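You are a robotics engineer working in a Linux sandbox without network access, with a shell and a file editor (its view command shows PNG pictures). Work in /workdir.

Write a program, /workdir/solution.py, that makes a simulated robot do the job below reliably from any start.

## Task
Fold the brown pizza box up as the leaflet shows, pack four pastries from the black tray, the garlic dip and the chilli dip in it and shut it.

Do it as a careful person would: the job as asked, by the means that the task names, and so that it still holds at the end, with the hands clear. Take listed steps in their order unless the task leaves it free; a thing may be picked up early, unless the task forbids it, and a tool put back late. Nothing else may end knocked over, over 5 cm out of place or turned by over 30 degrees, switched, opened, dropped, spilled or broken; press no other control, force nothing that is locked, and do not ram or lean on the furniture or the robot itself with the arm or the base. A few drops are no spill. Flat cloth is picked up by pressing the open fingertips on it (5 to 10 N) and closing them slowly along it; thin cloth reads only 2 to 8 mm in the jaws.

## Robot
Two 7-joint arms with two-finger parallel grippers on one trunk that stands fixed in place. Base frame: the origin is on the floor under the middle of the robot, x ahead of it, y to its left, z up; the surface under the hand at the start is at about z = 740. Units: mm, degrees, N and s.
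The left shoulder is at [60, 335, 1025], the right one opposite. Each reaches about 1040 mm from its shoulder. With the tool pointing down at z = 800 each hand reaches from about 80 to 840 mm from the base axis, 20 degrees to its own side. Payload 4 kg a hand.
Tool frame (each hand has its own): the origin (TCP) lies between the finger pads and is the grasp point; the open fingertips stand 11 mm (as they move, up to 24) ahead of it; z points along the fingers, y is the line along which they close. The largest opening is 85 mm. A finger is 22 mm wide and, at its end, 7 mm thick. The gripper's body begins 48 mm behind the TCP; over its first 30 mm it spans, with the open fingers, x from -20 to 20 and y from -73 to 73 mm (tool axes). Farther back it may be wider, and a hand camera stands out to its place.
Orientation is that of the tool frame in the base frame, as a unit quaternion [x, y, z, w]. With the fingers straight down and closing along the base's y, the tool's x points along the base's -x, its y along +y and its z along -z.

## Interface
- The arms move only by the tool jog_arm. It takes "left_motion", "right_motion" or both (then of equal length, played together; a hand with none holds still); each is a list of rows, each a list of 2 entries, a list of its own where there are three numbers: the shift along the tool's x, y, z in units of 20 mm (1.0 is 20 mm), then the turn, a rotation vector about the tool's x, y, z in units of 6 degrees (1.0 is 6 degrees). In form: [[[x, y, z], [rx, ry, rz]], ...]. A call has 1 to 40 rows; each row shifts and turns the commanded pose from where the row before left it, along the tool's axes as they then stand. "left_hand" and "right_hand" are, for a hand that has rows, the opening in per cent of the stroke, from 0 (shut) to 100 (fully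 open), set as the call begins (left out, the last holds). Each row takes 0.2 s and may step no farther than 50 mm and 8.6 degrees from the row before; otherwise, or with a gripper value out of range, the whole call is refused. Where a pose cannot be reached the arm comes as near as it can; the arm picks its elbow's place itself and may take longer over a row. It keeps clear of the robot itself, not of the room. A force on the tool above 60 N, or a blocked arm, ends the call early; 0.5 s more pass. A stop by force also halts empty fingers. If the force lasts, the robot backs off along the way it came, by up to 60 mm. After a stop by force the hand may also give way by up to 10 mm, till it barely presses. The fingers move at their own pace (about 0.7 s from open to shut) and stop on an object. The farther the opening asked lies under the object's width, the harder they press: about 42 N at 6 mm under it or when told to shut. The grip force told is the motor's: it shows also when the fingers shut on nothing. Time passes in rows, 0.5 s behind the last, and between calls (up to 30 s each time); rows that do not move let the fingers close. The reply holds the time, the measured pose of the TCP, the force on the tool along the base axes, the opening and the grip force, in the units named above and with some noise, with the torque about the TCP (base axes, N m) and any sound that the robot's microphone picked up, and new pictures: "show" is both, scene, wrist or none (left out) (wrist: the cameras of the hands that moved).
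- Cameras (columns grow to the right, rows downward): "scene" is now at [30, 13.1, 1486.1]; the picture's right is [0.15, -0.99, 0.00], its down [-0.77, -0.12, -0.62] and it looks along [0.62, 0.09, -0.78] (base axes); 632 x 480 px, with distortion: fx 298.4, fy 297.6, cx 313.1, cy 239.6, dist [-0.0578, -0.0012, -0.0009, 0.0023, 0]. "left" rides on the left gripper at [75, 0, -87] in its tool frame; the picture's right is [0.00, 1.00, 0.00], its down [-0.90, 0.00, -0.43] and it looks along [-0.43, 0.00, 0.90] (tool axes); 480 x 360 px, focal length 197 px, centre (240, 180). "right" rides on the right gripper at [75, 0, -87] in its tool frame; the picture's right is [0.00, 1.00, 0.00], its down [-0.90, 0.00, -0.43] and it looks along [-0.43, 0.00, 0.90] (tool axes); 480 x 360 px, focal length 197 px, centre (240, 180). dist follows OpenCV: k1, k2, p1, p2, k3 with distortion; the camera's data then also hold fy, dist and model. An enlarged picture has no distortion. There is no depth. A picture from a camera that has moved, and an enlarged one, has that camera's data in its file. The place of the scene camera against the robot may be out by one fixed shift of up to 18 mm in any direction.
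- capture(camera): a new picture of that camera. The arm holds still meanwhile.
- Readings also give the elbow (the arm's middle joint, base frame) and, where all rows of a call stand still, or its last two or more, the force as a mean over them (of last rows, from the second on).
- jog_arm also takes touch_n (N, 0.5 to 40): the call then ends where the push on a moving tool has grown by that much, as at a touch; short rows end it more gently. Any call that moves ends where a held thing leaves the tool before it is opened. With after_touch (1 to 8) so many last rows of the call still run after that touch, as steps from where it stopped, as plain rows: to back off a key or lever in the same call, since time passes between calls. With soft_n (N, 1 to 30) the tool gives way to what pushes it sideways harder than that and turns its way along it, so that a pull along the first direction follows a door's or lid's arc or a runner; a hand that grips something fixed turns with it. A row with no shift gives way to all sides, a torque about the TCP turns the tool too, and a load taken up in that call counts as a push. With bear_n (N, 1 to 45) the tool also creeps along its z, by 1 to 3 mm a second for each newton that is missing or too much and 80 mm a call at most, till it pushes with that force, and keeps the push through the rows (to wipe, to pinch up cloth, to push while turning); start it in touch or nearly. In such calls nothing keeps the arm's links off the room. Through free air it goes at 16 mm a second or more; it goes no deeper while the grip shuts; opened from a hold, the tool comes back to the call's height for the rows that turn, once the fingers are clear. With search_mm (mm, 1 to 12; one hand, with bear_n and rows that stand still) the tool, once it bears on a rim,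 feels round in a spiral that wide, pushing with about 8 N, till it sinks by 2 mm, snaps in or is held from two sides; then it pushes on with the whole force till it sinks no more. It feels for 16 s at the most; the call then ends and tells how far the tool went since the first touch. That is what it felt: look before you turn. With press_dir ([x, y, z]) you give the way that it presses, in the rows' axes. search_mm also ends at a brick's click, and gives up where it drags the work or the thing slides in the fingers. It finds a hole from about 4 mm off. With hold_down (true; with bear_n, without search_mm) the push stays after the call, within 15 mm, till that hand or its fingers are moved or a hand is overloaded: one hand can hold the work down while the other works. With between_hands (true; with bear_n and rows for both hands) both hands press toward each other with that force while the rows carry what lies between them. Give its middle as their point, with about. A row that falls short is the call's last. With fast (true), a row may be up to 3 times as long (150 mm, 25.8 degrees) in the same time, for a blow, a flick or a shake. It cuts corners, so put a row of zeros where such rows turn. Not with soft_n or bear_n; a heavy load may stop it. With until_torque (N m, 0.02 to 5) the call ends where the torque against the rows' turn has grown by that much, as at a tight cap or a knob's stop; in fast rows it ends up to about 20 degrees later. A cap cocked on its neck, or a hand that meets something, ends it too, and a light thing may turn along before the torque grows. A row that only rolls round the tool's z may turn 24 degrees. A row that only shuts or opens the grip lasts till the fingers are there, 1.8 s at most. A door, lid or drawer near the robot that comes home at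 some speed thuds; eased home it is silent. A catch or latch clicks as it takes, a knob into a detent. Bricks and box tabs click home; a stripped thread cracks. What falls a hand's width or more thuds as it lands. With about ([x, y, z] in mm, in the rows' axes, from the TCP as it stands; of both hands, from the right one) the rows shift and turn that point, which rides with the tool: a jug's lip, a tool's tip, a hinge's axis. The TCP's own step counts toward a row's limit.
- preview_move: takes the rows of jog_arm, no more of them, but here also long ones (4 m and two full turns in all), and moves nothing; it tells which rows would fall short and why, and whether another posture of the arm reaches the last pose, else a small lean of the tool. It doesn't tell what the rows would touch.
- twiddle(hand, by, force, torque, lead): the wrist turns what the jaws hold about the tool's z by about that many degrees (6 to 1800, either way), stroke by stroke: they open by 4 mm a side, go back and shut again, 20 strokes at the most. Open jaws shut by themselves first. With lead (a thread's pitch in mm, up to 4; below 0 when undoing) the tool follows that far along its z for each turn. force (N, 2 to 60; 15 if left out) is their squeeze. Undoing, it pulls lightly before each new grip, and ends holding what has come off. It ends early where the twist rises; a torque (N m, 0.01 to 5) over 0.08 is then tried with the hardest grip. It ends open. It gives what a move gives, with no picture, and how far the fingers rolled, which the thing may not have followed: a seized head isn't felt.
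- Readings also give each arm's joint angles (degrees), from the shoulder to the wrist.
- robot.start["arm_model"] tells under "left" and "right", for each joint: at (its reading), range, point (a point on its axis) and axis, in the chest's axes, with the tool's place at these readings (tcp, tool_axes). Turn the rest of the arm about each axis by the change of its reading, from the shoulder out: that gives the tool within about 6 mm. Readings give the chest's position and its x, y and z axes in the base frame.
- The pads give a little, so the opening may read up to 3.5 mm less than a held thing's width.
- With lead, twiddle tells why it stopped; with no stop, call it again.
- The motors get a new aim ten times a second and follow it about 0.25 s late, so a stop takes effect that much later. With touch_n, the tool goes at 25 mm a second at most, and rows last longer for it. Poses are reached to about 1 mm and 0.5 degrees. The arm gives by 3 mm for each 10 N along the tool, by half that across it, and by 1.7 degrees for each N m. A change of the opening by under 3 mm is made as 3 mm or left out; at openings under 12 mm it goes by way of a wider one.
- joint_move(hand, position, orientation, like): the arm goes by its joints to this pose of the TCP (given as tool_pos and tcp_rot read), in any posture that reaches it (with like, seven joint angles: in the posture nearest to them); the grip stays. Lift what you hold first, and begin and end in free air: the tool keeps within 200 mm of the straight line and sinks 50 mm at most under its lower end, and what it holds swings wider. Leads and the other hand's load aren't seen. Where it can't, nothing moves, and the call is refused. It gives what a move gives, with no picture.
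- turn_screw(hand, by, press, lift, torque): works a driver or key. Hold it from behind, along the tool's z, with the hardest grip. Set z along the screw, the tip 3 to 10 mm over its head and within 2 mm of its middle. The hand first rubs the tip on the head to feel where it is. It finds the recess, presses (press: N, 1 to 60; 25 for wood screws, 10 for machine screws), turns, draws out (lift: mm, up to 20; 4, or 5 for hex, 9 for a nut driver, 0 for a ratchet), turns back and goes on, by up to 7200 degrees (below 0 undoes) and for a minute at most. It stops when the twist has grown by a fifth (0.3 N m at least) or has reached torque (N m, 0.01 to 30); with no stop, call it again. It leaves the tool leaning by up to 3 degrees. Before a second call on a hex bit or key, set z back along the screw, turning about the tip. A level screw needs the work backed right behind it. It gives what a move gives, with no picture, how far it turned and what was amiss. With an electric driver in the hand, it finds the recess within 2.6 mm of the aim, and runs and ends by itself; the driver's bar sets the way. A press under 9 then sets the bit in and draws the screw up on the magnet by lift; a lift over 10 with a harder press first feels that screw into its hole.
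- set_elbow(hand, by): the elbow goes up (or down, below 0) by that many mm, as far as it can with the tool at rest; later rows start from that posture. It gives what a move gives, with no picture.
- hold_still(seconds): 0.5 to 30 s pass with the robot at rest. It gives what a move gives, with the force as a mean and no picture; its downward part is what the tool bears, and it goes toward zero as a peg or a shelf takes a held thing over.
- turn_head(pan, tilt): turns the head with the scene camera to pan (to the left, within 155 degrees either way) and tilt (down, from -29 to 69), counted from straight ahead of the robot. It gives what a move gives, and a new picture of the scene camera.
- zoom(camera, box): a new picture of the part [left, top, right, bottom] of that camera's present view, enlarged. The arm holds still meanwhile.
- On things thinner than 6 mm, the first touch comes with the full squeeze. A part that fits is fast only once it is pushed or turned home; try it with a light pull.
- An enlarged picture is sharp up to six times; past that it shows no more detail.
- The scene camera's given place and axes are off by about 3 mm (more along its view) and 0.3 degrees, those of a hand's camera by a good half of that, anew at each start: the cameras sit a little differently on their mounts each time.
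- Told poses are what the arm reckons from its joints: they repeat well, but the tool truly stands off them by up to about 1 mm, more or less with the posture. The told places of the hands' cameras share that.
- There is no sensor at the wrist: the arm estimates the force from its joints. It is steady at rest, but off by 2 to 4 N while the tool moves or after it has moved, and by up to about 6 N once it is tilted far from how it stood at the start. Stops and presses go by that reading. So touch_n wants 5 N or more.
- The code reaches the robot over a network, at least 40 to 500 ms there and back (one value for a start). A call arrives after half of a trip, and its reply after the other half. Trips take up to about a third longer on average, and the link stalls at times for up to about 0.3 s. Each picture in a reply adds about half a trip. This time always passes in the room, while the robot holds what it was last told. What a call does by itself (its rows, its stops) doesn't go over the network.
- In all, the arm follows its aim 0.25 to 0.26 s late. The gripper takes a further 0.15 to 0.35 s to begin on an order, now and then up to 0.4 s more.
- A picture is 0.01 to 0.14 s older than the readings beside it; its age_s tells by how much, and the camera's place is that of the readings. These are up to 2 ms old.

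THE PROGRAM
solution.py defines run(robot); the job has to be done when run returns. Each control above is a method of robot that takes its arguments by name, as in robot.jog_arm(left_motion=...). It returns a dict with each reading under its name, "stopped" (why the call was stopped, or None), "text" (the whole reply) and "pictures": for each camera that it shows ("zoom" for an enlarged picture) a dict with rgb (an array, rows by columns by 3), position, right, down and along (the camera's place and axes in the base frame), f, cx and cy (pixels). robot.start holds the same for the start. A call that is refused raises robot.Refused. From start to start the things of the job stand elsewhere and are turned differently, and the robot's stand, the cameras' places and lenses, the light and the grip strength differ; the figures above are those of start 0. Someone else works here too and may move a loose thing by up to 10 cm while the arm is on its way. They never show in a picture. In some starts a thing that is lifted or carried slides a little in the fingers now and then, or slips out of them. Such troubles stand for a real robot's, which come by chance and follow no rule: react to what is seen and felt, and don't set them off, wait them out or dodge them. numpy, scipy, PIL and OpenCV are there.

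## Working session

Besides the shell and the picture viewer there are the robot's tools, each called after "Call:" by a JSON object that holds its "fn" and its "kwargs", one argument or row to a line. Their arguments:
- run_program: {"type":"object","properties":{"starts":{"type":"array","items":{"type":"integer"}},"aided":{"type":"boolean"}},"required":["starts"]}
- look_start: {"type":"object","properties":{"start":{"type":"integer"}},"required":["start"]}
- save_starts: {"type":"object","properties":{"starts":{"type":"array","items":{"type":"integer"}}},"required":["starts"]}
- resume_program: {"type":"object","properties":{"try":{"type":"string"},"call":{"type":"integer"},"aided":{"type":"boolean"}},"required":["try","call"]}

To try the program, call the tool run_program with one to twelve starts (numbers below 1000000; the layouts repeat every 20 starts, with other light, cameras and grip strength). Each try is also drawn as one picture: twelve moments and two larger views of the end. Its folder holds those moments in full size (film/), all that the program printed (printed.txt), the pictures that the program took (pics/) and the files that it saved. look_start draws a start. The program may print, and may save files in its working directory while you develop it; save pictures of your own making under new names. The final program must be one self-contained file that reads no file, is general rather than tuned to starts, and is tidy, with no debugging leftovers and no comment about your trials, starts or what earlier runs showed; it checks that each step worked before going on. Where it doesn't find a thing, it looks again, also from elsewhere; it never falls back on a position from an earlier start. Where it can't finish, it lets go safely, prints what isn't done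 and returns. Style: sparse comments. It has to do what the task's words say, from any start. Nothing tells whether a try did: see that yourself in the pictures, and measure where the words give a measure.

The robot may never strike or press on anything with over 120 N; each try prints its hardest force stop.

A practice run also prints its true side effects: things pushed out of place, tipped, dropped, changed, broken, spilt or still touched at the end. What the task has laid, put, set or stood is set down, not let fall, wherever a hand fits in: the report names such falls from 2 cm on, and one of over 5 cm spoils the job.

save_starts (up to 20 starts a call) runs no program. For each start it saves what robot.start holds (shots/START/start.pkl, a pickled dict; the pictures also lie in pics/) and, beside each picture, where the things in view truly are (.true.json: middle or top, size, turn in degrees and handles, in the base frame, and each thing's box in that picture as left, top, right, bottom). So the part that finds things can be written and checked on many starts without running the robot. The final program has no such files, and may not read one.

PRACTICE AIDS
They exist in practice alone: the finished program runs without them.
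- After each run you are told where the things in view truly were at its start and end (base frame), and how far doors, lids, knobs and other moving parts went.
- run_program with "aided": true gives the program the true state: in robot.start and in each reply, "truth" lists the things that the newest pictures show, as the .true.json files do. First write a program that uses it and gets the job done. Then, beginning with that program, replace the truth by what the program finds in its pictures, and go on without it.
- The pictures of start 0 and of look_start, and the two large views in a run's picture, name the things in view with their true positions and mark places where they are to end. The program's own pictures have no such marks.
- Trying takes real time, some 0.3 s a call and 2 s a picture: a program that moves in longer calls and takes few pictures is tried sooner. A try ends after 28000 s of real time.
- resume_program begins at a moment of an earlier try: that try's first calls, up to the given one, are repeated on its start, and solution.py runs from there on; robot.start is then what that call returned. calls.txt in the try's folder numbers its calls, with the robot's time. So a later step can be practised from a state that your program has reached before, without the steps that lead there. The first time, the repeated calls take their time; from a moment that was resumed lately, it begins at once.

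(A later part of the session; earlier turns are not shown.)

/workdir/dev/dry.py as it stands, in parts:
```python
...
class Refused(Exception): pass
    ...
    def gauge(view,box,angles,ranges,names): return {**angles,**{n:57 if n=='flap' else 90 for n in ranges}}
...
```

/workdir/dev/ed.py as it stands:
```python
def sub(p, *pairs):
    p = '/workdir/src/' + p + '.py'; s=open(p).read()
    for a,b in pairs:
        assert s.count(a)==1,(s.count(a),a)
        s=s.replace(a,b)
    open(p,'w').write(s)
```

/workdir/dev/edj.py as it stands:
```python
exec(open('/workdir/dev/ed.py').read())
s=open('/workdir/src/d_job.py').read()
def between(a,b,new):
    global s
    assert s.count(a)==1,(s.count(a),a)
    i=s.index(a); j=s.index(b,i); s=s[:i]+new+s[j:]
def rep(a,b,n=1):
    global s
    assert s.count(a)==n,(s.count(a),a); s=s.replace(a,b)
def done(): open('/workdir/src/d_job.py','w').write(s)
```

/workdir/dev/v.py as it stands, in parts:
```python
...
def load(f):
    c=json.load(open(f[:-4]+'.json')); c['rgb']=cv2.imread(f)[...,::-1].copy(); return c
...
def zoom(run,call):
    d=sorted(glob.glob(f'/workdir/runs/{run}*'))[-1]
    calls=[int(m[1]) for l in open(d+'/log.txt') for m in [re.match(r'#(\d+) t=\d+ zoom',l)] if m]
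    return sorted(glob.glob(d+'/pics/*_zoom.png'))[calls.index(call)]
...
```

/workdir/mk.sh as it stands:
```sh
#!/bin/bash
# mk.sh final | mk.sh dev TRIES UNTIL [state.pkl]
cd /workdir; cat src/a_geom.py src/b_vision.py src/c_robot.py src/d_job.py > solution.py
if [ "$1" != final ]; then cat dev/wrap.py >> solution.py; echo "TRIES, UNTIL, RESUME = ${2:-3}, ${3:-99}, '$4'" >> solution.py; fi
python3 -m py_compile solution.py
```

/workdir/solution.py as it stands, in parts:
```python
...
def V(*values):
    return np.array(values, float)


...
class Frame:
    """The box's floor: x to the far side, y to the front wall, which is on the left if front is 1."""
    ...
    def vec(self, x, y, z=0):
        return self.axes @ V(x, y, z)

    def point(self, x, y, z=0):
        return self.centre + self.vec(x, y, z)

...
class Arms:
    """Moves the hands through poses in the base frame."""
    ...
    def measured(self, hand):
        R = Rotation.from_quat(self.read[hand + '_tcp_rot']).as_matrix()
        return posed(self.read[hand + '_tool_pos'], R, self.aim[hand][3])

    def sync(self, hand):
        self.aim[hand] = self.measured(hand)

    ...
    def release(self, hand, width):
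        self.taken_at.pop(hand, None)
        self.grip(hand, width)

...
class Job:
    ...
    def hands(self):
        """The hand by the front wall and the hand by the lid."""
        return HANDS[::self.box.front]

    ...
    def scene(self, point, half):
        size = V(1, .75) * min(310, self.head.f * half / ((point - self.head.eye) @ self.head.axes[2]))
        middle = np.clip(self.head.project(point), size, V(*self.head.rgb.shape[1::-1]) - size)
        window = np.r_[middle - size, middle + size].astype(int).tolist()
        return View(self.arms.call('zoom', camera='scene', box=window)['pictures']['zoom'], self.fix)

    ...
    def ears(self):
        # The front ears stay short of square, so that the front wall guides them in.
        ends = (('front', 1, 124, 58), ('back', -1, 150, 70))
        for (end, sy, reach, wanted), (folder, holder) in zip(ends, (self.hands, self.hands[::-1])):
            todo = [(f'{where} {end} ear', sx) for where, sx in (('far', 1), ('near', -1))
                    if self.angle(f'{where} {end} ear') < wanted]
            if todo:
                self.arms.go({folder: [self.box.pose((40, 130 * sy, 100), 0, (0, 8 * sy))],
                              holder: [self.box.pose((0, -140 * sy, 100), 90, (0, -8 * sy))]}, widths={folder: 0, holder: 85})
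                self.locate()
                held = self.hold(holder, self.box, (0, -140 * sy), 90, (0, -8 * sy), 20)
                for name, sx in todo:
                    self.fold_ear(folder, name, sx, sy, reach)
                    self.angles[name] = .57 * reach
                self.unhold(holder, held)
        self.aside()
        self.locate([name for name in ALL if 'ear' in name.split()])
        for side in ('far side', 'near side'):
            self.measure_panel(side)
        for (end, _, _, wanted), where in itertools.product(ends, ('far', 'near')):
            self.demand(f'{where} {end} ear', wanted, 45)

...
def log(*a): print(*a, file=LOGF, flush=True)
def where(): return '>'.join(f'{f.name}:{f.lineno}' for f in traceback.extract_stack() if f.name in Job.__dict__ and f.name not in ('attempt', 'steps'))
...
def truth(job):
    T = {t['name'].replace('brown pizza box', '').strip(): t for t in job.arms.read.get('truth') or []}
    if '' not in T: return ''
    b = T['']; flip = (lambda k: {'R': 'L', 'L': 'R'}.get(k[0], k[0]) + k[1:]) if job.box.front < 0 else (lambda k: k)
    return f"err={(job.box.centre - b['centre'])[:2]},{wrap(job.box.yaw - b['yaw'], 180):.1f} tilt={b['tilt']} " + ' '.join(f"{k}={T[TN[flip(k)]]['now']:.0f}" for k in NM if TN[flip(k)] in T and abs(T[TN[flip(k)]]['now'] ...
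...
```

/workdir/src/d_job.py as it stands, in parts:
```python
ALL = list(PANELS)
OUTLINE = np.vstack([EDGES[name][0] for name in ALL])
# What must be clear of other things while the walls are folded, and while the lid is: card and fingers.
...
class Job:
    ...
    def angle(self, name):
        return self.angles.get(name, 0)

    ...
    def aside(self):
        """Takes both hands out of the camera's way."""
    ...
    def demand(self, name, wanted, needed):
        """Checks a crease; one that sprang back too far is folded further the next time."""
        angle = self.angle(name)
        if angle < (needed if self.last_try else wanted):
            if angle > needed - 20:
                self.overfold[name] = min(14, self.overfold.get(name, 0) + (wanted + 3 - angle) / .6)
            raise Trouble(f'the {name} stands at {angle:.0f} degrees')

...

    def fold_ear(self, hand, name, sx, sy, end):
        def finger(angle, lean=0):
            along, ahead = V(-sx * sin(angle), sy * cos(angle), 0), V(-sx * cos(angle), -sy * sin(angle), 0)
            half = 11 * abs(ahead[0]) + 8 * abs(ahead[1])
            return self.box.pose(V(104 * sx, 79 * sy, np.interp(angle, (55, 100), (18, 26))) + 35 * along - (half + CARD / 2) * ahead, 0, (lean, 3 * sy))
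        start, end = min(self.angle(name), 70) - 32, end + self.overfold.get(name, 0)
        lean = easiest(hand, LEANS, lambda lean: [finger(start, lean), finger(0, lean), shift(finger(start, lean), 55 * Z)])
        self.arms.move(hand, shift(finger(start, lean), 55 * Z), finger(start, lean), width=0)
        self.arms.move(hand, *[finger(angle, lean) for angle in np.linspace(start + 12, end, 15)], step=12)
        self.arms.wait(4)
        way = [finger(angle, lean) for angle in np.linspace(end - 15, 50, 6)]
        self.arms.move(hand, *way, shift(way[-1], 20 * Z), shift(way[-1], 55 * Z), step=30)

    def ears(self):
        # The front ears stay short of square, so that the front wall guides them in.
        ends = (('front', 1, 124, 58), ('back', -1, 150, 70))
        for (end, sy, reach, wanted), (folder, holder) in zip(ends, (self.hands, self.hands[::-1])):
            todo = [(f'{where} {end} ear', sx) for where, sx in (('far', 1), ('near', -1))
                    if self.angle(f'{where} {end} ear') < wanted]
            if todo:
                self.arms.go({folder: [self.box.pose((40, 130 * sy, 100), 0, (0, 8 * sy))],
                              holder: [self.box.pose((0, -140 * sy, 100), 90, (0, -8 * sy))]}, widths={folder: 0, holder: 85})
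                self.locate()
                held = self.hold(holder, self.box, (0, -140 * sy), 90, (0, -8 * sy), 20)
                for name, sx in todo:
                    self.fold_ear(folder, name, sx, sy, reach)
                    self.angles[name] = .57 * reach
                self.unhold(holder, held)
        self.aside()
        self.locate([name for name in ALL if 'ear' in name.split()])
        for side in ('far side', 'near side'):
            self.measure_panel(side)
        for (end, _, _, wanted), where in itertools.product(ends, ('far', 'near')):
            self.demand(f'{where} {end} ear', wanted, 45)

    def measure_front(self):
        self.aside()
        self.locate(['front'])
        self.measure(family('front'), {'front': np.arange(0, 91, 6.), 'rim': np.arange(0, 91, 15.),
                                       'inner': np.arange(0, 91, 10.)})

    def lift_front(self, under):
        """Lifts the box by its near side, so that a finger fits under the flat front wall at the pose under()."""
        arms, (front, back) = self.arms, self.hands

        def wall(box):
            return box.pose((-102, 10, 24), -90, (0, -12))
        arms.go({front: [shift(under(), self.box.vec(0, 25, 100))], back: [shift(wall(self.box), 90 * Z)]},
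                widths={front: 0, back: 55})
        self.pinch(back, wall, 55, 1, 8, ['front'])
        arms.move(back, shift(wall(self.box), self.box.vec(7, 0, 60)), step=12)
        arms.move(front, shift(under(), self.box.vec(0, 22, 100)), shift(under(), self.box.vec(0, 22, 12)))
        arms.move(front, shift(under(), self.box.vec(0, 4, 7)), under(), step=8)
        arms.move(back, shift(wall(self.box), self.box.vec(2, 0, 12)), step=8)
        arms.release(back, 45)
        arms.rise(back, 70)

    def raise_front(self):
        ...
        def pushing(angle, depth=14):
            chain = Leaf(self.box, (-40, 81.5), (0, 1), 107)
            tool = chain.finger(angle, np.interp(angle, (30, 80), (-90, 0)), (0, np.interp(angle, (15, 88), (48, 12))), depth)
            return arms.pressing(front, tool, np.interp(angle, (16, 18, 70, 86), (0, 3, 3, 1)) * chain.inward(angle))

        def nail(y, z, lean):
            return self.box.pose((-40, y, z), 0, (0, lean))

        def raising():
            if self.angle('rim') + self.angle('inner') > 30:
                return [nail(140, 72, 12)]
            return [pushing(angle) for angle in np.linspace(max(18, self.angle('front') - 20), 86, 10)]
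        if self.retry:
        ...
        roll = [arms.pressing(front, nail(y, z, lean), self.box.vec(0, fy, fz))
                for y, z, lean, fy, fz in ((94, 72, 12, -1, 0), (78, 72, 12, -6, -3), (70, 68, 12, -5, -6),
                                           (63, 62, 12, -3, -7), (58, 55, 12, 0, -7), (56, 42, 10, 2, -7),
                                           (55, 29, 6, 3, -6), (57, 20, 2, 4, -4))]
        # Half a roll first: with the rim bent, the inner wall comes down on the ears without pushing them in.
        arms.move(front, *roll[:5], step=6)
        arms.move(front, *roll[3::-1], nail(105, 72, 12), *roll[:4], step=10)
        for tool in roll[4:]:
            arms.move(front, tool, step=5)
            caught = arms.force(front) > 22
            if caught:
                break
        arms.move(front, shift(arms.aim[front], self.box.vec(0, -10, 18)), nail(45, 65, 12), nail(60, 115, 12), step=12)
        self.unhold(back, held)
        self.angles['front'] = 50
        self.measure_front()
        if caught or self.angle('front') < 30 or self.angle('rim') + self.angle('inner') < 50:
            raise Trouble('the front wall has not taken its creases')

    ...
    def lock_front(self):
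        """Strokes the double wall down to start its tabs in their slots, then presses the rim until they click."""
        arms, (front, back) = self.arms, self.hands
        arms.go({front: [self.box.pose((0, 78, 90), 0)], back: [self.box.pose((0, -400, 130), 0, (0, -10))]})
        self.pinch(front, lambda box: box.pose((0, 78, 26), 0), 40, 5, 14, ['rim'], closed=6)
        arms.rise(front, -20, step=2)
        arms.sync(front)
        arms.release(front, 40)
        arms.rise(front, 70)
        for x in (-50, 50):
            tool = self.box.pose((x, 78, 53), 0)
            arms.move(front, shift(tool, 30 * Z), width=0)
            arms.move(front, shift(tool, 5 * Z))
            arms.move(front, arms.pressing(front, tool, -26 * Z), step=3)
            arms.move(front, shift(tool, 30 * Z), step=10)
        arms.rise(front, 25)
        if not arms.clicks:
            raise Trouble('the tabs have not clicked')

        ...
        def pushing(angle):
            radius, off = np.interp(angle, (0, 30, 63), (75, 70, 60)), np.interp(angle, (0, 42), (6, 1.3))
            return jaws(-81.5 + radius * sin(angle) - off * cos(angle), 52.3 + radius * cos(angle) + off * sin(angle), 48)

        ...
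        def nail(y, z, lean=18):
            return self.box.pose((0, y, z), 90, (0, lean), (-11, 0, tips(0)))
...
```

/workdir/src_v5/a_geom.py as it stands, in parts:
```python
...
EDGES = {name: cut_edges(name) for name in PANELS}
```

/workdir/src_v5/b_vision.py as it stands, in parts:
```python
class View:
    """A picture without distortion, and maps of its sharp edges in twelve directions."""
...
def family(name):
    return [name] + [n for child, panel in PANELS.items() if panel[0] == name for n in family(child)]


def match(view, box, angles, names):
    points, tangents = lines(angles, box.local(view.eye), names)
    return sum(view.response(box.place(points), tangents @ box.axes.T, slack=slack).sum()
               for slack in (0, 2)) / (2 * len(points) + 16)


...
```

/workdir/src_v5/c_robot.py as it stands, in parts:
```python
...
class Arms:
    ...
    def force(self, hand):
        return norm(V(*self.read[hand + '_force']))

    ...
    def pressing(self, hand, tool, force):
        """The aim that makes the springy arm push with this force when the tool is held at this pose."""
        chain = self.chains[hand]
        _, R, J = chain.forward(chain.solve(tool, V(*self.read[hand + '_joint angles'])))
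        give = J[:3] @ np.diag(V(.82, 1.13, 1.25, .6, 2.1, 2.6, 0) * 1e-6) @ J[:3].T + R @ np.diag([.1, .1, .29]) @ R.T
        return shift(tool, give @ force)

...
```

```bash
cd /workdir && cat > /tmp/e.py <<'E'
exec(open('/workdir/dev/edj.py').read())
rep("""        arms.sync(front)
        arms.release(front, 40)
""", """        arms.move(front, arms.measured(front), step=4)
        arms.release(front, 40)
""")
done()
E
python3 /tmp/e.py
cat > dev/off.py <<'E'

# OFF = (dx, dy): the box is taken to lie this far from where it truly does, during the front wall
_loc2 = Job.locate
def locate(self, unsure=()):
    m = _loc2(self, unsure)
    T = {t['name']: t for t in self.arms.read['truth']}
    if 'brown pizza box' in T:
        c = V(*T['brown pizza box']['centre'])[:2] + self.box.vec(*OFF)[:2]
        self.box = Frame(*c, self.box.yaw, self.box.front)
    return min(m, 7) if m < 14 else m
Job.locate = locate
_move = Arms.move
JOB = []
_init = Job.__init__
def init(self, robot): _init(self, robot); JOB.append(self)
Job.__init__ = init
def move(self, hand, *way, **kw):
    _move(self, hand, *way, **kw)
    job = JOB[0]
    if hand == job.hands[0] and any(where().count('>') == d and w in where().split('>')[-1] for w, d in (('raise_front', 1), ('front_wall', 0))) and PEEK:
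        job.scene(job.box.point(0, 70, 40), 110); log('   TRUE', truth(job))
Arms.move = move
E
cat > dev/fw.sh <<'E'
#!/bin/bash
# fw.sh RUN dx dy [peek]
cd /workdir; ./mk.sh dev 2 6 /workdir/runs/$1/state4.pkl; cat dev/off.py >> solution.py; echo "OFF, PEEK = ($2, $3), ${4:-1}" >> solution.py; grep "=== 4" runs/$1/log.txt
E
cat > dev/fwl.sh <<'E'
#!/bin/bash
cd /workdir; python3 dev/tr.py $1 0 999 | sed -e 's/err=\[.*\],[^ ]* //' -e 's/[RL]be=[0-9]* //g' -e 's/^\(#[0-9]*\) [0-9]* [lr] [^ ]* /\1 /' -e 's/ w=0.0//' | cut -c1-110; grep -h "TROUBLE\|EST\|heard" runs/$1*/log.txt | sed -e 's/.*>> //' | cut -c1-120
E
chmod +x dev/*.sh; dev/fw.sh 080_start239 0 -5
```

```text
=== 4 fold the front wall from call 96
```

Call:
{"fn": "resume_program", "kwargs": {
  "try": "080_start239",
  "call": 96,
  "aided": true
}}

```text
start 239: the program ran to its end; ended at 360 s after 57 calls; force stops 0; side effects: none; picture: runs/083_start239/film.png
truly, at the start (base frame, mm): brown pizza box middle [547.0, 7.0, 741.0], turned 164.0 degrees; pastry middle [432.0, 323.0, 755.0], turned -110.0 degrees; brown pizza box inside top [546.0, 5.0, 743.0], turned 164.0 degrees; pastry middle [497.0, 305.0, 755.0], turned -107.0 degrees; pastry middle [628.0, 269.0, 755.0], turned -101.0 degrees; pastry middle [563.0, 287.0, 755.0], turned -104.0 degrees; garlic dip middle [486.0, -518.0, 756.0], turned -164.0 degrees; chilli dip middle [461.0, -432.0, 756.0], turned -164.0 degrees; brown pizza box right front ear middle [455.0, 146.0, 741.0], turned to -0.0 degrees (shut 90.0, open 0.0); brown pizza box inner wall middle [593.0, 165.0, 741.0], turned to -0.0 degrees (shut 90.0, open 0.0); black tray middle [530.0, 296.0, 745.0], turned -105.0 degrees; brown pizza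 box wall top middle [585.0, 137.0, 741.0], turned to -0.0 degrees (shut 90.0, open 0.0); brown pizza box front wall middle [577.0, 110.0, 741.0], turned to -0.0 degrees (shut 90.0, open 0.0); brown pizza box lid middle [488.0, -194.0, 741.0], turned to 0.0 degrees (shut 90.0, open 0.0); brown pizza box back wall middle [517.0, -96.0, 741.0], turned to -0.0 degrees (shut 90.0, open 0.0); brown pizza box left lid wing middle [599.0, -230.0, 741.0], turned to 0.0 degrees (shut 90.0, open 0.0)
truly, at the end (base frame, mm): brown pizza box middle [502.0, 5.0, 741.0], turned -179.0 degrees; pastry middle [432.0, 323.0, 755.0], turned -110.0 degrees; brown pizza box inside top [502.0, 3.0, 743.0], turned -179.0 degrees; pastry middle [497.0, 305.0, 755.0], turned -107.0 degrees; pastry middle [628.0, 269.0, 755.0], turned -101.0 degrees; pastry middle [563.0, 287.0, 755.0], turned -104.0 degrees; garlic dip middle [486.0, -518.0, 756.0], turned -164.0 degrees; chilli dip middle [461.0, -432.0, 756.0], turned -164.0 degrees; brown pizza box inner wall middle [500.0, 119.0, 814.0], turned to 1.1 degrees (shut 90.0, open 0.0); brown pizza box wall top middle [500.0, 117.0, 786.0], turned to 32.3 degrees (shut 90.0, open 0.0); white tray middle [473.0, -475.0, 745.0], turned -164.0 degrees; brown pizza box front wall middle [500.0, 102.0, 762.0], turned to 53.5 degrees (shut 90.0, open 0.0); black tray middle [530.0, 296.0, 745.0], turned -105.0 degrees; brown pizza box lid flap middle [506.0, -302.0, 746.0], turned to 0.3 degrees (shut 90.0, open 0.0); brown pizza box left front ear middle [578.0, 89.0, 772.0], turned to 79.6 degrees (shut 90.0, open 0.0); brown pizza box right front ear middle [422.0, 87.0, 772.0], turned to 79.7 degrees (shut 90.0, open 0.0)
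truly, parts that move: brown pizza box right front ear turns from 90 (shut) to 0 (open) degrees: -0 at the start, -0 to 147.1 on the way, 79.7 at the end; brown pizza box inner wall turns from 90 (shut) to 0 (open) degrees: -0 at the start, -0 to 9.1 on the way, 1.1 at the end; brown pizza box wall top turns from 90 (shut) to 0 (open) degrees: -0 at the start, -0.3 to 60.8 on the way, 32.3 at the end; brown pizza box front wall turns from 90 (shut) to 0 (open) degrees: -0 at the start, -0 to 100.5 on the way, 53.5 at the end; brown pizza box lid turns from 90 (shut) to 0 (open) degrees: 0 at the start, -0.8 to 0 on the way, -0.8 at the end; brown pizza box back wall turns from 90 (shut) to 0 (open) degrees: -0 at the start, -0 to 4.6 on the way, 1.6 at the end; brown pizza box left lid wing turns from 90 (shut) to 0 (open) degrees: 0 at the start, 0 to 0 on the way, 0 at the end; brown pizza box lid flap turns from 90 (shut) to 0 (open) degrees: 0.2 at the start, 0.2 to 0.3 on the way, 0.3 at the end
TROUBLE #124 the front wall has not taken its creases ['front_wall:1192', 'raise_front:1184']
TROUBLE #149 the front wall has not taken its creases ['front_wall:1192', 'raise_front:1184']
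FAILED fold the front wall the front wall has not taken its creases
```

```bash
cd /workdir && dev/fwl.sh 083
```

```text
#112 lag=0,2,1 F=0,3,-0 | Rs=78 Rfe=88 fw=84 wt=7 iw=6
#114 lag=1,4,7 F=-2,7,15 | Rs=75 Rfe=147 fw=100 wt=55 iw=9
#116 lag=1,2,3 F=0,8,6 | Rs=76 Rfe=123 fw=96 wt=54 iw=7
#118 lag=1,4,9 F=-5,13,19 | Rs=75 Rfe=130 fw=98 wt=56 iw=8
#120 lag=0,0,-0 F=-1,0,1 | Rs=76 Ls=76 Rfe=80 wt=29
#131 lag=0,0,-1 F=-1,1,1 | Rfe=80 Lfe=79 fw=54 wt=29
#137 lag=-1,0,0 F=3,3,-0 | Rs=76 Rfe=85 fw=74 wt=31
#139 lag=0,5,9 F=-5,15,21 | Rs=77 Rfe=119 fw=96 wt=58 iw=8
#141 lag=0,2,2 F=-2,8,5 | Rs=79 Rfe=118 fw=94 wt=60 iw=8
#143 lag=0,4,9 F=-6,13,18 | Rs=78 Rfe=124 fw=95 wt=61 iw=8
#145 lag=-1,0,0 F=1,0,-1 | Rs=79 Ls=79 Rfe=80 wt=32
TROUBLE the front wall has not taken its creases ['front_wall:1192', 'raise_front:1184']
   EST Rs=81 Ls=83 Rfe=68 Lfe=74 Rbe=86 Lbe=82 fw=12 wt=0 iw=90 clicks 0 edge 347.0
TROUBLE the front wall has not taken its creases ['front_wall:1192', 'raise_front:1184']
   EST Rs=81 Ls=83 Rfe=68 Lfe=74 Rbe=86 Lbe=82 fw=54 wt=30 iw=0 clicks 0 edge 347.0
```

```bash
cd /workdir && cat > /tmp/e.py <<'E'
exec(open('/workdir/dev/edj.py').read())
between("""        # Pushed low down""", """        for tool in roll[4:]:""", """        arms.move(front, pushing(70), pushing(55), pushing(45), step=12)
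        arms.move(front, pushing(55), pushing(70), pushing(86), step=12)
        roll = [arms.pressing(front, nail(y, z, lean), self.box.vec(0, fy, fz))
                for y, z, lean, fy, fz in ((81, 91, 12, -3, -1), (70, 86, 12, -3, -3), (62, 77, 12, -2, -5),
                                           (57, 65, 12, 0, -5), (56, 55, 12, 0, -6), (55, 42, 10, 2, -7),
                                           (54, 29, 6, 3, -6), (56, 20, 2, 4, -4))]
        # Half a roll first: with the rim bent, the inner wall comes down on the ears without pushing them in.
        arms.move(front, *roll[:5], step=6)
        arms.move(front, *roll[3::-1], pushing(75), *roll[:4], step=10)
""")
done()
E
python3 /tmp/e.py; dev/fw.sh 080_start239 0 -4.5
```

```text
=== 4 fold the front wall from call 96
```

Call:
{"fn": "resume_program", "kwargs": {
  "try": "080_start239",
  "call": 96,
  "aided": true
}}

```text
start 239: the program ran to its end; ended at 378 s after 74 calls; force stops 0; side effects: none; picture: runs/084_start239/film.png
truly, at the start (base frame, mm): brown pizza box middle [547.0, 7.0, 741.0], turned 164.0 degrees; pastry middle [432.0, 323.0, 755.0], turned -110.0 degrees; brown pizza box inside top [546.0, 5.0, 743.0], turned 164.0 degrees; pastry middle [497.0, 305.0, 755.0], turned -107.0 degrees; pastry middle [628.0, 269.0, 755.0], turned -101.0 degrees; pastry middle [563.0, 287.0, 755.0], turned -104.0 degrees; garlic dip middle [486.0, -518.0, 756.0], turned -164.0 degrees; chilli dip middle [461.0, -432.0, 756.0], turned -164.0 degrees; brown pizza box right front ear middle [455.0, 146.0, 741.0], turned to -0.0 degrees (shut 90.0, open 0.0); brown pizza box inner wall middle [593.0, 165.0, 741.0], turned to -0.0 degrees (shut 90.0, open 0.0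); black tray middle [530.0, 296.0, 745.0], turned -105.0 degrees; brown pizza box wall top middle [585.0, 137.0, 741.0], turned to -0.0 degrees (shut 90.0, open 0.0); brown pizza box front wall middle [577.0, 110.0, 741.0], turned to -0.0 degrees (shut 90.0, open 0.0); brown pizza box lid middle [488.0, -194.0, 741.0], turned to 0.0 degrees (shut 90.0, open 0.0); brown pizza box back wall middle [517.0, -96.0, 741.0], turned to -0.0 degrees (shut 90.0, open 0.0); brown pizza box left lid wing middle [599.0, -230.0, 741.0], turned to 0.0 degrees (shut 90.0, open 0.0)
truly, at the end (base frame, mm): brown pizza box middle [502.0, -6.0, 741.0], turned -177.0 degrees; pastry middle [432.0, 323.0, 755.0], turned -110.0 degrees; brown pizza box inside top [502.0, -8.0, 743.0], turned -177.0 degrees; pastry middle [497.0, 305.0, 755.0], turned -107.0 degrees; pastry middle [628.0, 269.0, 755.0], turned -101.0 degrees; pastry middle [563.0, 287.0, 755.0], turned -104.0 degrees; garlic dip middle [486.0, -518.0, 756.0], turned -164.0 degrees; chilli dip middle [461.0, -432.0, 756.0], turned -164.0 degrees; brown pizza box wall top middle [498.0, 72.0, 793.0], turned to 89.3 degrees (shut 90.0, open 0.0); brown pizza box left front ear middle [570.0, 75.0, 767.0], turned to 89.6 degrees (shut 90.0, open 0.0); brown pizza box inner wall middle [498.0, 68.0, 768.0], turned to 89.9 degrees (shut 90.0, open 0.0); brown pizza box front wall middle [498.0, 75.0, 767.0], turned to 89.4 degrees (shut 90.0, open 0.0); brown pizza box left side middle [603.0, -1.0, 767.0], turned to 90.1 degrees (shut 90.0, open 0.0); brown pizza box right front ear middle [426.0, 68.0, 767.0], turned to 89.6 degrees (shut 90.0, open 0.0); white tray middle [473.0, -475.0, 745.0], turned -164.0 degrees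; brown pizza box lid flap middle [517.0, -313.0, 742.0], turned to 0.3 degrees (shut 90.0, open 0.0)
truly, parts that move: brown pizza box right front ear turns from 90 (shut) to 0 (open) degrees: -0 at the start, -0 to 96.7 on the way, 89.6 at the end; brown pizza box inner wall turns from 90 (shut) to 0 (open) degrees: -0 at the start, -0 to 109.2 on the way, 89.9 at the end; brown pizza box wall top turns from 90 (shut) to 0 (open) degrees: -0 at the start, -0.3 to 96.7 on the way, 89.3 at the end; brown pizza box front wall turns from 90 (shut) to 0 (open) degrees: -0 at the start, -0 to 90.5 on the way, 89.4 at the end; brown pizza box lid turns from 90 (shut) to 0 (open) degrees: 0 at the start, -0.8 to 0 on the way, -0.8 at the end; brown pizza box back wall turns from 90 (shut) to 0 (open) degrees: -0 at the start, -0 to 4.6 on the way, 1.7 at the end; brown pizza box left lid wing turns from 90 (shut) to 0 (open) degrees: 0 at the start, 0 to 0 on the way, 0 at the end; brown pizza box lid flap turns from 90 (shut) to 0 (open) degrees: 0.2 at the start, 0.2 to 0.3 on the way, 0.3 at the end
```

```bash
cd /workdir && dev/fwl.sh 084
```

```text
#112 lag=0,1,1 F=-2,2,1 | Rs=78 Rfe=88 fw=84 wt=7 iw=6
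#114 lag=0,1,0 F=2,-1,1 | Rs=78 Rfe=76 fw=45
#116 lag=0,2,1 F=0,2,0 | Rs=78 Rfe=88 fw=86 wt=5 iw=4
#118 lag=1,-1,4 F=0,0,8 | Rs=87 Rfe=97 fw=90 wt=79 iw=12
#120 lag=0,0,2 F=-1,2,5 | Rs=87 Rfe=88 fw=77 wt=80 iw=8
#122 lag=0,-1,3 F=-1,1,7 | Rs=89 Rfe=89 fw=77 wt=92 iw=10
#124 lag=0,-1,8 F=-3,3,17 | Rs=90 Rfe=89 fw=79 wt=70 iw=50
#126 lag=1,-2,2 F=-2,0,7 | Rs=90 Rfe=90 fw=88 wt=88 iw=62
#128 lag=0,-3,3 F=-2,-2,7 | Rs=90 Rfe=90 fw=89 wt=97 iw=61
#130 lag=0,1,0 F=2,1,-1 | Rs=90 Ls=90 Rfe=87 wt=51 iw=32
#140 lag=0,1,-0 F=-2,2,2 w=41.5 | Rs=90 Ls=90 fw=49 wt=51 iw=32
#142 lag=-1,2,-0 F=1,3,2 w=41.9 | Rfe=89 Lfe=89 fw=86 wt=54 iw=33
#144 lag=-1,0,-0 F=-1,-1,4 w=41.9 | Rfe=90 Lfe=90 fw=88 wt=92 iw=54
#147 lag=-1,1,-1 F=1,1,0 w=9.3 | Rs=90 Ls=90 Rfe=90 Lfe=90 fw=90 wt=71 iw=109
#149 lag=-1,1,-1 F=1,0,-0 w=45.3 | Rs=90 Ls=90 Rfe=90 Lfe=90 fw=90 wt=75 iw=104
#151 lag=0,1,-0 F=0,0,-0 w=45.3 | Rs=90 Rfe=90 Lfe=90 fw=90 wt=75 iw=104
   EST Rs=90 Ls=90 Rfe=90 Lfe=90 Rbe=86 Lbe=82 fw=90 wt=88 iw=92 clicks 0 edge 347.0
heard: click, click
   EST Rs=90 Ls=90 Rfe=90 Lfe=90 Rbe=86 Lbe=82 fw=90 wt=88 iw=92 clicks 2 edge 347.0
```

```bash
cd /workdir; for r in runs/080_start*; do grep -B1 "=== 4" $r/log.txt | head -1 | cut -c7-50; done | tr '\n' ';'; grep -h "=== 3" runs/080_start239/log.txt runs/080_start230/log.txt
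```

```text
 Rs=84 Ls=84 Rfe=74 Lfe=74 Rbe=82 Lbe=84 cli; Rs=83 Ls=82 Rfe=70 Lfe=72 Rbe=84 Lbe=84 cli; Rs=83 Ls=84 Rfe=72 Lfe=72 Rbe=86 Lbe=86 cli; Rs=82 Ls=84 Rfe=70 Lfe=68 Rbe=88 Lbe=84 cli; Rs=83 Ls=85 Rfe=70 Lfe=70 Rbe=86 Lbe=86 cli; Rs=83 Ls=84 Rfe=70 Lfe=68 Rbe=86 Lbe=86 cli; Rs=82 Ls=85 Rfe=70 Lfe=72 Rbe=86 Lbe=86 cli; Rs=83 Ls=84 Rfe=70 Lfe=72 Rbe=86 Lbe=86 cli; Rs=82 Ls=79 Rfe=74 Lfe=70 Rbe=86 Lbe=84 cli; Rs=83 Ls=83 Rfe=68 Lfe=66 Rbe=88 Lbe=88 cli; Rs=84 Ls=82 Rfe=72 Lfe=70 Rbe=82 Lbe=86 cli; Rs=81 Ls=83 Rfe=68 Lfe=74 Rbe=86 Lbe=82 cli;=== 3 fold the ears from call 66
=== 3 fold the ears from call 65
```

```bash
cd /workdir && cat > /tmp/e.py <<'E'
exec(open('/workdir/dev/edj.py').read())
between("""        arms.move(front, pushing(70), pushing(55), pushing(45), step=12)""", """        # Half a roll first""", """        roll = [arms.pressing(front, nail(y, z, lean), self.box.vec(0, fy, fz))
                for y, z, lean, fy, fz in ((81, 91, 12, -3, -1), (70, 86, 12, -3, -3), (62, 77, 12, -2, -5),
                                           (56, 65, 12, 0, -5), (53, 55, 12, 0, -6), (52, 42, 10, 2, -7),
                                           (53, 29, 6, 3, -6), (56, 20, 2, 4, -4))]
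""")
rep("""        # The front ears stay short of square, so that the front wall guides them in.
        ends = (('front', 1, 124, 58), ('back', -1, 150, 70))""", """        ends = (('front', 1, 147, 70), ('back', -1, 150, 70))""")
done()
E
python3 /tmp/e.py; cat > dev/fw.sh <<'E'
#!/bin/bash
# fw.sh RUN dx dy [peek] [step]
cd /workdir; ./mk.sh dev 2 6 /workdir/runs/$1/state${5:-4}.pkl; cat dev/off.py >> solution.py; echo "OFF, PEEK = ($2, $3), ${4:-1}" >> solution.py; grep "=== ${5:-4}" runs/$1/log.txt
E
dev/fw.sh 080_start239 0 -4.5 1 3
```

```text
=== 3 fold the ears from call 66
```

Call:
{"fn": "resume_program", "kwargs": {
  "try": "080_start239",
  "call": 66,
  "aided": true
}}

```text
start 239: the program ran to its end; ended at 372 s after 100 calls; force stops 0; side effects: none; picture: runs/085_start239/film.png
truly, at the start (base frame, mm): brown pizza box middle [547.0, 7.0, 741.0], turned 164.0 degrees; pastry middle [432.0, 323.0, 755.0], turned -110.0 degrees; brown pizza box inside top [546.0, 5.0, 743.0], turned 164.0 degrees; pastry middle [497.0, 305.0, 755.0], turned -107.0 degrees; pastry middle [628.0, 269.0, 755.0], turned -101.0 degrees; pastry middle [563.0, 287.0, 755.0], turned -104.0 degrees; garlic dip middle [486.0, -518.0, 756.0], turned -164.0 degrees; chilli dip middle [461.0, -432.0, 756.0], turned -164.0 degrees; brown pizza box right front ear middle [455.0, 146.0, 741.0], turned to -0.0 degrees (shut 90.0, open 0.0); brown pizza box inner wall middle [593.0, 165.0, 741.0], turned to -0.0 degrees (shut 90.0, open 0.0); black tray middle [530.0, 296.0, 745.0], turned -105.0 degrees; brown pizza box wall top middle [585.0, 137.0, 741.0], turned to -0.0 degrees (shut 90.0, open 0.0); brown pizza box front wall middle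 [577.0, 110.0, 741.0], turned to -0.0 degrees (shut 90.0, open 0.0); brown pizza box lid middle [488.0, -194.0, 741.0], turned to 0.0 degrees (shut 90.0, open 0.0); brown pizza box back wall middle [517.0, -96.0, 741.0], turned to -0.0 degrees (shut 90.0, open 0.0); brown pizza box left lid wing middle [599.0, -230.0, 741.0], turned to 0.0 degrees (shut 90.0, open 0.0)
truly, at the end (base frame, mm): brown pizza box middle [501.0, -6.0, 741.0], turned -177.0 degrees; pastry middle [432.0, 323.0, 755.0], turned -110.0 degrees; brown pizza box inside top [501.0, -8.0, 743.0], turned -177.0 degrees; pastry middle [497.0, 305.0, 755.0], turned -107.0 degrees; pastry middle [628.0, 269.0, 755.0], turned -101.0 degrees; pastry middle [563.0, 287.0, 755.0], turned -104.0 degrees; garlic dip middle [486.0, -518.0, 756.0], turned -164.0 degrees; chilli dip middle [461.0, -432.0, 756.0], turned -164.0 degrees; brown pizza box wall top middle [497.0, 72.0, 793.0], turned to 89.6 degrees (shut 90.0, open 0.0); brown pizza box left front ear middle [569.0, 75.0, 767.0], turned to 89.6 degrees (shut 90.0, open 0.0); brown pizza box inner wall middle [497.0, 68.0, 767.0], turned to 89.6 degrees (shut 90.0, open 0.0); brown pizza box front wall middle [497.0, 75.0, 767.0], turned to 89.4 degrees (shut 90.0, open 0.0); brown pizza box left side middle [602.0, -2.0, 767.0], turned to 90.3 degrees (shut 90.0, open 0.0); brown pizza box right front ear middle [425.0, 69.0, 767.0], turned to 89.6 degrees (shut 90.0, open 0.0); white tray middle [473.0, -475.0, 745.0], turned -164.0 degrees; brown pizza box lid flap middle [515.0, -313.0, 742.0], turned to 0.3 degrees (shut 90.0, open 0.0)
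truly, parts that move: brown pizza box right front ear turns from 90 (shut) to 0 (open) degrees: -0 at the start, -60.5 to 140.4 on the way, 89.6 at the end; brown pizza box inner wall turns from 90 (shut) to 0 (open) degrees: -0 at the start, -0 to 110.3 on the way, 89.6 at the end; brown pizza box wall top turns from 90 (shut) to 0 (open) degrees: -0 at the start, -0.3 to 97.4 on the way, 89.6 at the end; brown pizza box front wall turns from 90 (shut) to 0 (open) degrees: -0 at the start, -1.9 to 90.7 on the way, 89.4 at the end; brown pizza box lid turns from 90 (shut) to 0 (open) degrees: 0 at the start, -0.8 to 0 on the way, -0.8 at the end; brown pizza box back wall turns from 90 (shut) to 0 (open) degrees: -0 at the start, -0 to 15.5 on the way, 1.6 at the end; brown pizza box left lid wing turns from 90 (shut) to 0 (open) degrees: 0 at the start, 0 to 0.1 on the way, 0.1 at the end; brown pizza box lid flap turns from 90 (shut) to 0 (open) degrees: 0 at the start, 0 to 0.3 on the way, 0.3 at the end
```

```bash
cd /workdir && dev/fwl.sh 085
```

```text
#112 lag=0,0,2 F=-2,4,2 | Rs=84 Rfe=89 fw=84 wt=7 iw=6
#114 lag=0,-1,4 F=1,1,6 | Rs=87 Rfe=97 fw=91 wt=76 iw=12
#116 lag=-1,-1,2 F=1,1,5 | Rs=87 Rfe=88 fw=79 wt=77 iw=9
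#118 lag=0,-1,3 F=1,1,7 | Rs=88 Rfe=89 fw=80 wt=89 iw=10
#120 lag=0,-1,7 F=-3,2,15 | Rs=90 Rfe=89 fw=82 wt=82 iw=35
#122 lag=0,-2,4 F=-1,-1,8 | Rs=90 Rfe=90 fw=88 wt=97 iw=47
#124 lag=-1,-4,4 F=-1,-3,7 | Rs=90 Rfe=90 fw=89 wt=97 iw=59
#126 lag=0,1,0 F=-1,1,1 | Rs=90 Ls=90 Rfe=87 wt=53 iw=28
#136 lag=-1,0,1 F=-1,0,-1 w=41.5 | Rs=90 Ls=90 fw=50 wt=53 iw=28
#138 lag=0,2,1 F=-1,4,-1 w=41.9 | Rfe=89 Lfe=90 fw=86 wt=56 iw=29
#140 lag=-1,0,1 F=1,0,2 w=41.9 | Rfe=90 Lfe=90 fw=88 wt=96 iw=50
#143 lag=0,1,-0 F=0,1,3 w=9.3 | Rs=90 Rfe=90 Lfe=90 fw=90 wt=70 iw=110
#145 lag=-1,1,-0 F=-1,2,2 w=45.9 | Rs=90 Rfe=90 Lfe=90 fw=90 wt=76 iw=103
#147 lag=-1,1,1 F=-1,0,1 w=45.9 | Rs=90 Rfe=90 Lfe=90 fw=90 wt=76 iw=103
   EST Rs=80 Ls=85 Rfe=80 Lfe=88 Rbe=82 Lbe=82 clicks 0 edge 347.0
   EST Rs=90 Ls=90 Rfe=90 Lfe=90 Rbe=82 Lbe=82 fw=90 wt=88 iw=92 clicks 0 edge 347.0
heard: click, click
   EST Rs=90 Ls=90 Rfe=90 Lfe=90 Rbe=82 Lbe=82 fw=90 wt=88 iw=92 clicks 2 edge 347.0
```

```bash
cd /workdir && cat > /tmp/e.py <<'E'
exec(open('/workdir/dev/edj.py').read())
between("""        ends = (('front', 1, 147""", """            if todo:""", """        for (end, sy), (folder, holder) in zip((('front', 1), ('back', -1)), (self.hands, self.hands[::-1])):
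            todo = [(f'{where} {end} ear', sx) for where, sx in (('far', 1), ('near', -1))
                    if self.angle(f'{where} {end} ear') < 70]
""")
rep("""                    self.fold_ear(folder, name, sx, sy, reach)
                    self.angles[name] = .57 * reach
""", """                    self.fold_ear(folder, name, sx, sy)
                    self.angles[name] = 84
""")
rep("""        self.locate([name for name in ALL if 'ear' in name.split()])""", """        self.locate(EARS)""")
rep("""        for (end, _, _, wanted), where in itertools.product(ends, ('far', 'near')):
            self.demand(f'{where} {end} ear', wanted, 45)
""", """        for name in EARS:
            self.demand(name, 70, 45)
""")
rep("def fold_ear(self, hand, name, sx, sy, end):", "def fold_ear(self, hand, name, sx, sy):")
rep("min(self.angle(name), 70) - 32, end + self.overfold.get(name, 0)", "min(self.angle(name), 70) - 32, 149 + self.overfold.get(name, 0) / 2")
rep("""OUTLINE = np.vstack([EDGES""", """EARS = [name for name in ALL if name.endswith(' ear')]
OUTLINE = np.vstack([EDGES""")
done()
E
python3 /tmp/e.py; cat runs/080_start237/pics/109_zoom.json | head -c 600; echo
cat > dev/load.py <<'E'
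import glob,re,pickle,json,sys
exec(''.join(open(f'/workdir/src/{n}.py').read() for n in ('a_geom','b_vision','c_robot','d_job')))
NM = dict(Rs='near side', Ls='far side', Rfe='near front ear', Lfe='far front ear', Rbe='near back ear', Lbe='far back ear', fw='front', wt='rim', iw='inner', bw='back', lid='lid', flap='flap', Rw='near wing', Lw='far wing')
def shots(run, tag, step):
    """(view, box, angles at the step's start, truth) for each zoom whose call site contains tag and is followed by a LOC line"""
    try: S=pickle.load(open(f'{run}/state{step}.pkl','rb'))
    except FileNotFoundError: return
    L=open(run+'/log.txt').read().split('\n'); zs=[i for i,l in enumerate(L) if re.match(r'#\d+ t=\d+ zoom',l)]
    ps=sorted(glob.glob(run+'/pics/*zoom.png'),key=lambda f:int(f.split('/')[-1].split('_')[0]))[-len(zs):]; zs=zs[-len(ps):]
    for i,p in zip(zs,ps):
        m=re.match(r'\s+LOC \[\s*(\S+)\s+(\S+?)\s*\],(\S+) ',L[i+1])
        if tag in L[i] and m:
            d=json.load(open(p[:-3]+'json')); d['rgb']=cv2.imread(p)[...,::-1].copy()
            yield p, View(d,S['fix'][1]), Frame(*map(float,m.groups()),S['box'][1]['front']), dict(S['angles'][1]), {NM[k]:float(v) for k,v in re.findall(r'(\w+)=(-?\d+)\b',L[i+1].split('tilt')[-1]) if k in NM}
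E
cat > dev/mf.py <<'E'
exec(open('/workdir/dev/load.py').read())
for run in sorted(glob.glob('/workdir/runs/080_start*')):
    for p,view,box,angles,T in shots(run,'measure_front',4):
        F=family('front'); out=[]
        for ranges in ({'front':np.arange(0,67,6.)},{'front':np.arange(30,91,6.),'rim':np.arange(15,91,15.),'inner':np.arange(0,101,10.)}):
            a=gauge(view,box,angles,ranges,F); out.append(f"{a['front']:.0f}/{a.get('rim',0):.0f}/{a.get('inner',0):.0f} {match(view,box,a,F):.2f}")
        print(run[-3:],p[-12:-9],'T',[int(T.get(k,-1)) for k in F],*out,sep='  ')
E
python3 dev/mf.py
```

```text
223  161  T  [48, 48, 37]  48/0/0 0.10  42/75/60 0.85
229  153  T  [49, 49, 37]  60/0/0 0.10  36/90/80 0.59
229  160  T  [49, 49, 37]  0/0/0 0.08  42/75/80 0.91
229  178  T  [41, 49, 37]  0/0/0 0.11  42/30/40 0.72
230  154  T  [49, 52, 29]  18/0/0 0.05  42/60/100 0.40
230  160  T  [49, 52, 29]  6/0/0 0.08  42/60/0 0.36
230  191  T  [42, 52, 29]  42/0/0 0.12  36/75/70 0.87
231  150  T  [49, 52, 28]  0/0/0 0.09  48/30/20 0.47
232  161  T  [48, 48, 35]  48/0/0 0.15  48/45/40 0.88
233  163  T  [49, 52, 28]  0/0/0 0.09  36/45/20 0.35
233  169  T  [49, 52, 28]  18/0/0 0.07  84/30/70 0.39
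233  198  T  [41, 52, 28]  42/0/0 0.08  36/60/100 0.72
234  161  T  [49, 52, 29]  48/0/0 0.15  48/60/80 0.66
235  155  T  [49, 52, 29]  48/0/0 0.09  48/60/80 0.65
236  161  T  [49, 53, 28]  60/0/0 0.08  42/90/0 0.58
237  171  T  [49, 53, 29]  0/0/0 0.08  90/75/30 0.50
237  177  T  [49, 53, 29]  48/0/0 0.08  48/45/40 0.57
237  195  T  [40, 53, 29]  0/0/0 0.12  42/15/40 0.52
237  202  T  [40, 53, 29]  0/0/0 0.07  42/30/50 0.60
237  220  T  [36, 51, 28]  36/0/0 0.15  42/15/60 1.00
238  152  T  [49, 52, 29]  36/0/0 0.09  42/75/90 0.73
239  155  T  [49, 16, 65]  48/0/0 0.14  48/15/70 0.77
239  185  T  [44, 16, 65]  48/0/0 0.20  42/15/40 0.56
239  203  T  [38, 16, 64]  42/0/0 0.21  36/15/70 0.88
239  233  T  [46, 16, 65]  48/0/0 0.22  36/60/80 0.70
239  251  T  [38, 16, 64]  66/0/0 0.35  36/15/70 0.48
239  257  T  [38, 16, 64]  66/0/0 0.39  36/15/70 0.50
239  286  T  [37, 15, 64]  66/0/0 0.32  30/30/60 0.94cat: runs/080_start237/pics/109_zoom.json: No such file or directory
```

```bash
cd /workdir && cat > dev/mf.py <<'E'
exec(open('/workdir/dev/load.py').read())
F=family('front')
for tag,step in (('ears',4),('measure_front',4)):
  res=[]
  for run in sorted(glob.glob('/workdir/runs/080_start*')+glob.glob('/workdir/runs/071_start*')+glob.glob('/workdir/runs/083*')):
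    for p,view,box,angles,T in list(shots(run,tag,step))[-1 if tag=='ears' else 0:]:
        a=gauge(view,box,angles,{'front':np.arange(0,67,2.)},F)
        b=gauge(view,box,angles,{'front':np.arange(36,61,6.),'rim':np.arange(30,61,15.),'inner':np.arange(0,61,10.)},F)
        res.append(f"{a['front']:.0f}:{match(view,box,a,F):.2f}/{match(view,box,b,F):.2f}")
  print(tag,*res)
E
python3 dev/mf.py
```

```text
ears 0:0.88/0.14 0:0.81/0.12 0:0.51/0.20 0:0.82/0.16 0:0.99/0.11 0:0.79/0.12 0:0.94/0.21 0:0.73/0.18 0:0.89/0.14 0:0.51/0.11 0:0.66/0.10 0:0.77/0.11 0:0.91/0.12 0:0.67/0.16 0:0.78/0.09 0:0.76/0.12 0:0.80/0.14 0:0.71/0.08 0:0.95/0.20 0:0.58/0.16
measure_front 50:0.06/0.59 50:0.14/0.66 56:0.07/0.33 6:0.15/0.35 38:0.13/0.61 56:0.12/0.33 50:0.14/0.67 44:0.12/0.67 48:0.10/0.66 48:0.17/0.77 48:0.17/0.90 14:0.08/0.58 46:0.12/0.79 60:0.10/0.41 0:0.08/0.57 44:0.12/0.72 4:0.08/0.37 6:0.08/0.36 40:0.12/0.81 50:0.09/0.47 46:0.16/0.88 58:0.12/0.35 58:0.09/0.32 42:0.08/0.70 50:0.19/0.63 48:0.09/0.60 58:0.10/0.55 0:0.08/0.48 50:0.12/0.57 0:0.12/0.48 0:0.07/0.60 38:0.17/0.73 36:0.09/0.71 48:0.14/0.57 50:0.27/0.49 40:0.24/0.81 48:0.22/0.65 66:0.35/0.43 66:0.39/0.43 66:0.32/0.75 66:0.26/0.47 52:0.19/0.37 54:0.20/0.76
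```

```bash
cd /workdir && cat > /tmp/e.py <<'E'
exec(open('/workdir/dev/edj.py').read())
between("""    def measure_front(self):""", """    def lift_front(self""", '''    def measure_front(self):
        self.aside()
        self.locate(['front'])
        straight, creased = (range(0, 67, 2), [0], [0]), (range(36, 61, 6), (30, 45, 60), range(0, 61, 10))
        trials = [{**self.angles, **dict(zip(family('front'), angles))}
                  for ranges in (straight, creased) for angles in itertools.product(*ranges)]
        self.angles = max(trials, key=lambda trial: match(self.view, self.box, trial, family('front')))

''')
rep("""            if self.angle('rim') + self.angle('inner') > 30:
                return [nail(140, 72, 12)]
""", """            if self.angle('rim'):
                return [nail(140, 70, 12), nail(80, 70, 12)]
""")
between("""        # Half a roll first""", """            arms.move(front, tool, step=5)
            caught""", """        if not self.angle('rim'):
            # Half a roll first: with the rim bent, the inner wall comes down on the ears without pushing them in.
            arms.move(front, *roll[:5], step=6)
            arms.move(front, *roll[3::-1], pushing(75), *roll[:3], step=10)
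        for tool in roll[3:]:
""")
rep("""        if caught or self.angle('front') < 30 or self.angle('rim') + self.angle('inner') < 50:""", """        if caught or not self.angle('rim'):""")
rep("caught = arms.force(front) > 22", "caught = arms.force(front) > 25")
done()
E
python3 /tmp/e.py; dev/fw.sh 080_start230 2 4.5 1 3
```

```text
=== 3 fold the ears from call 65
```

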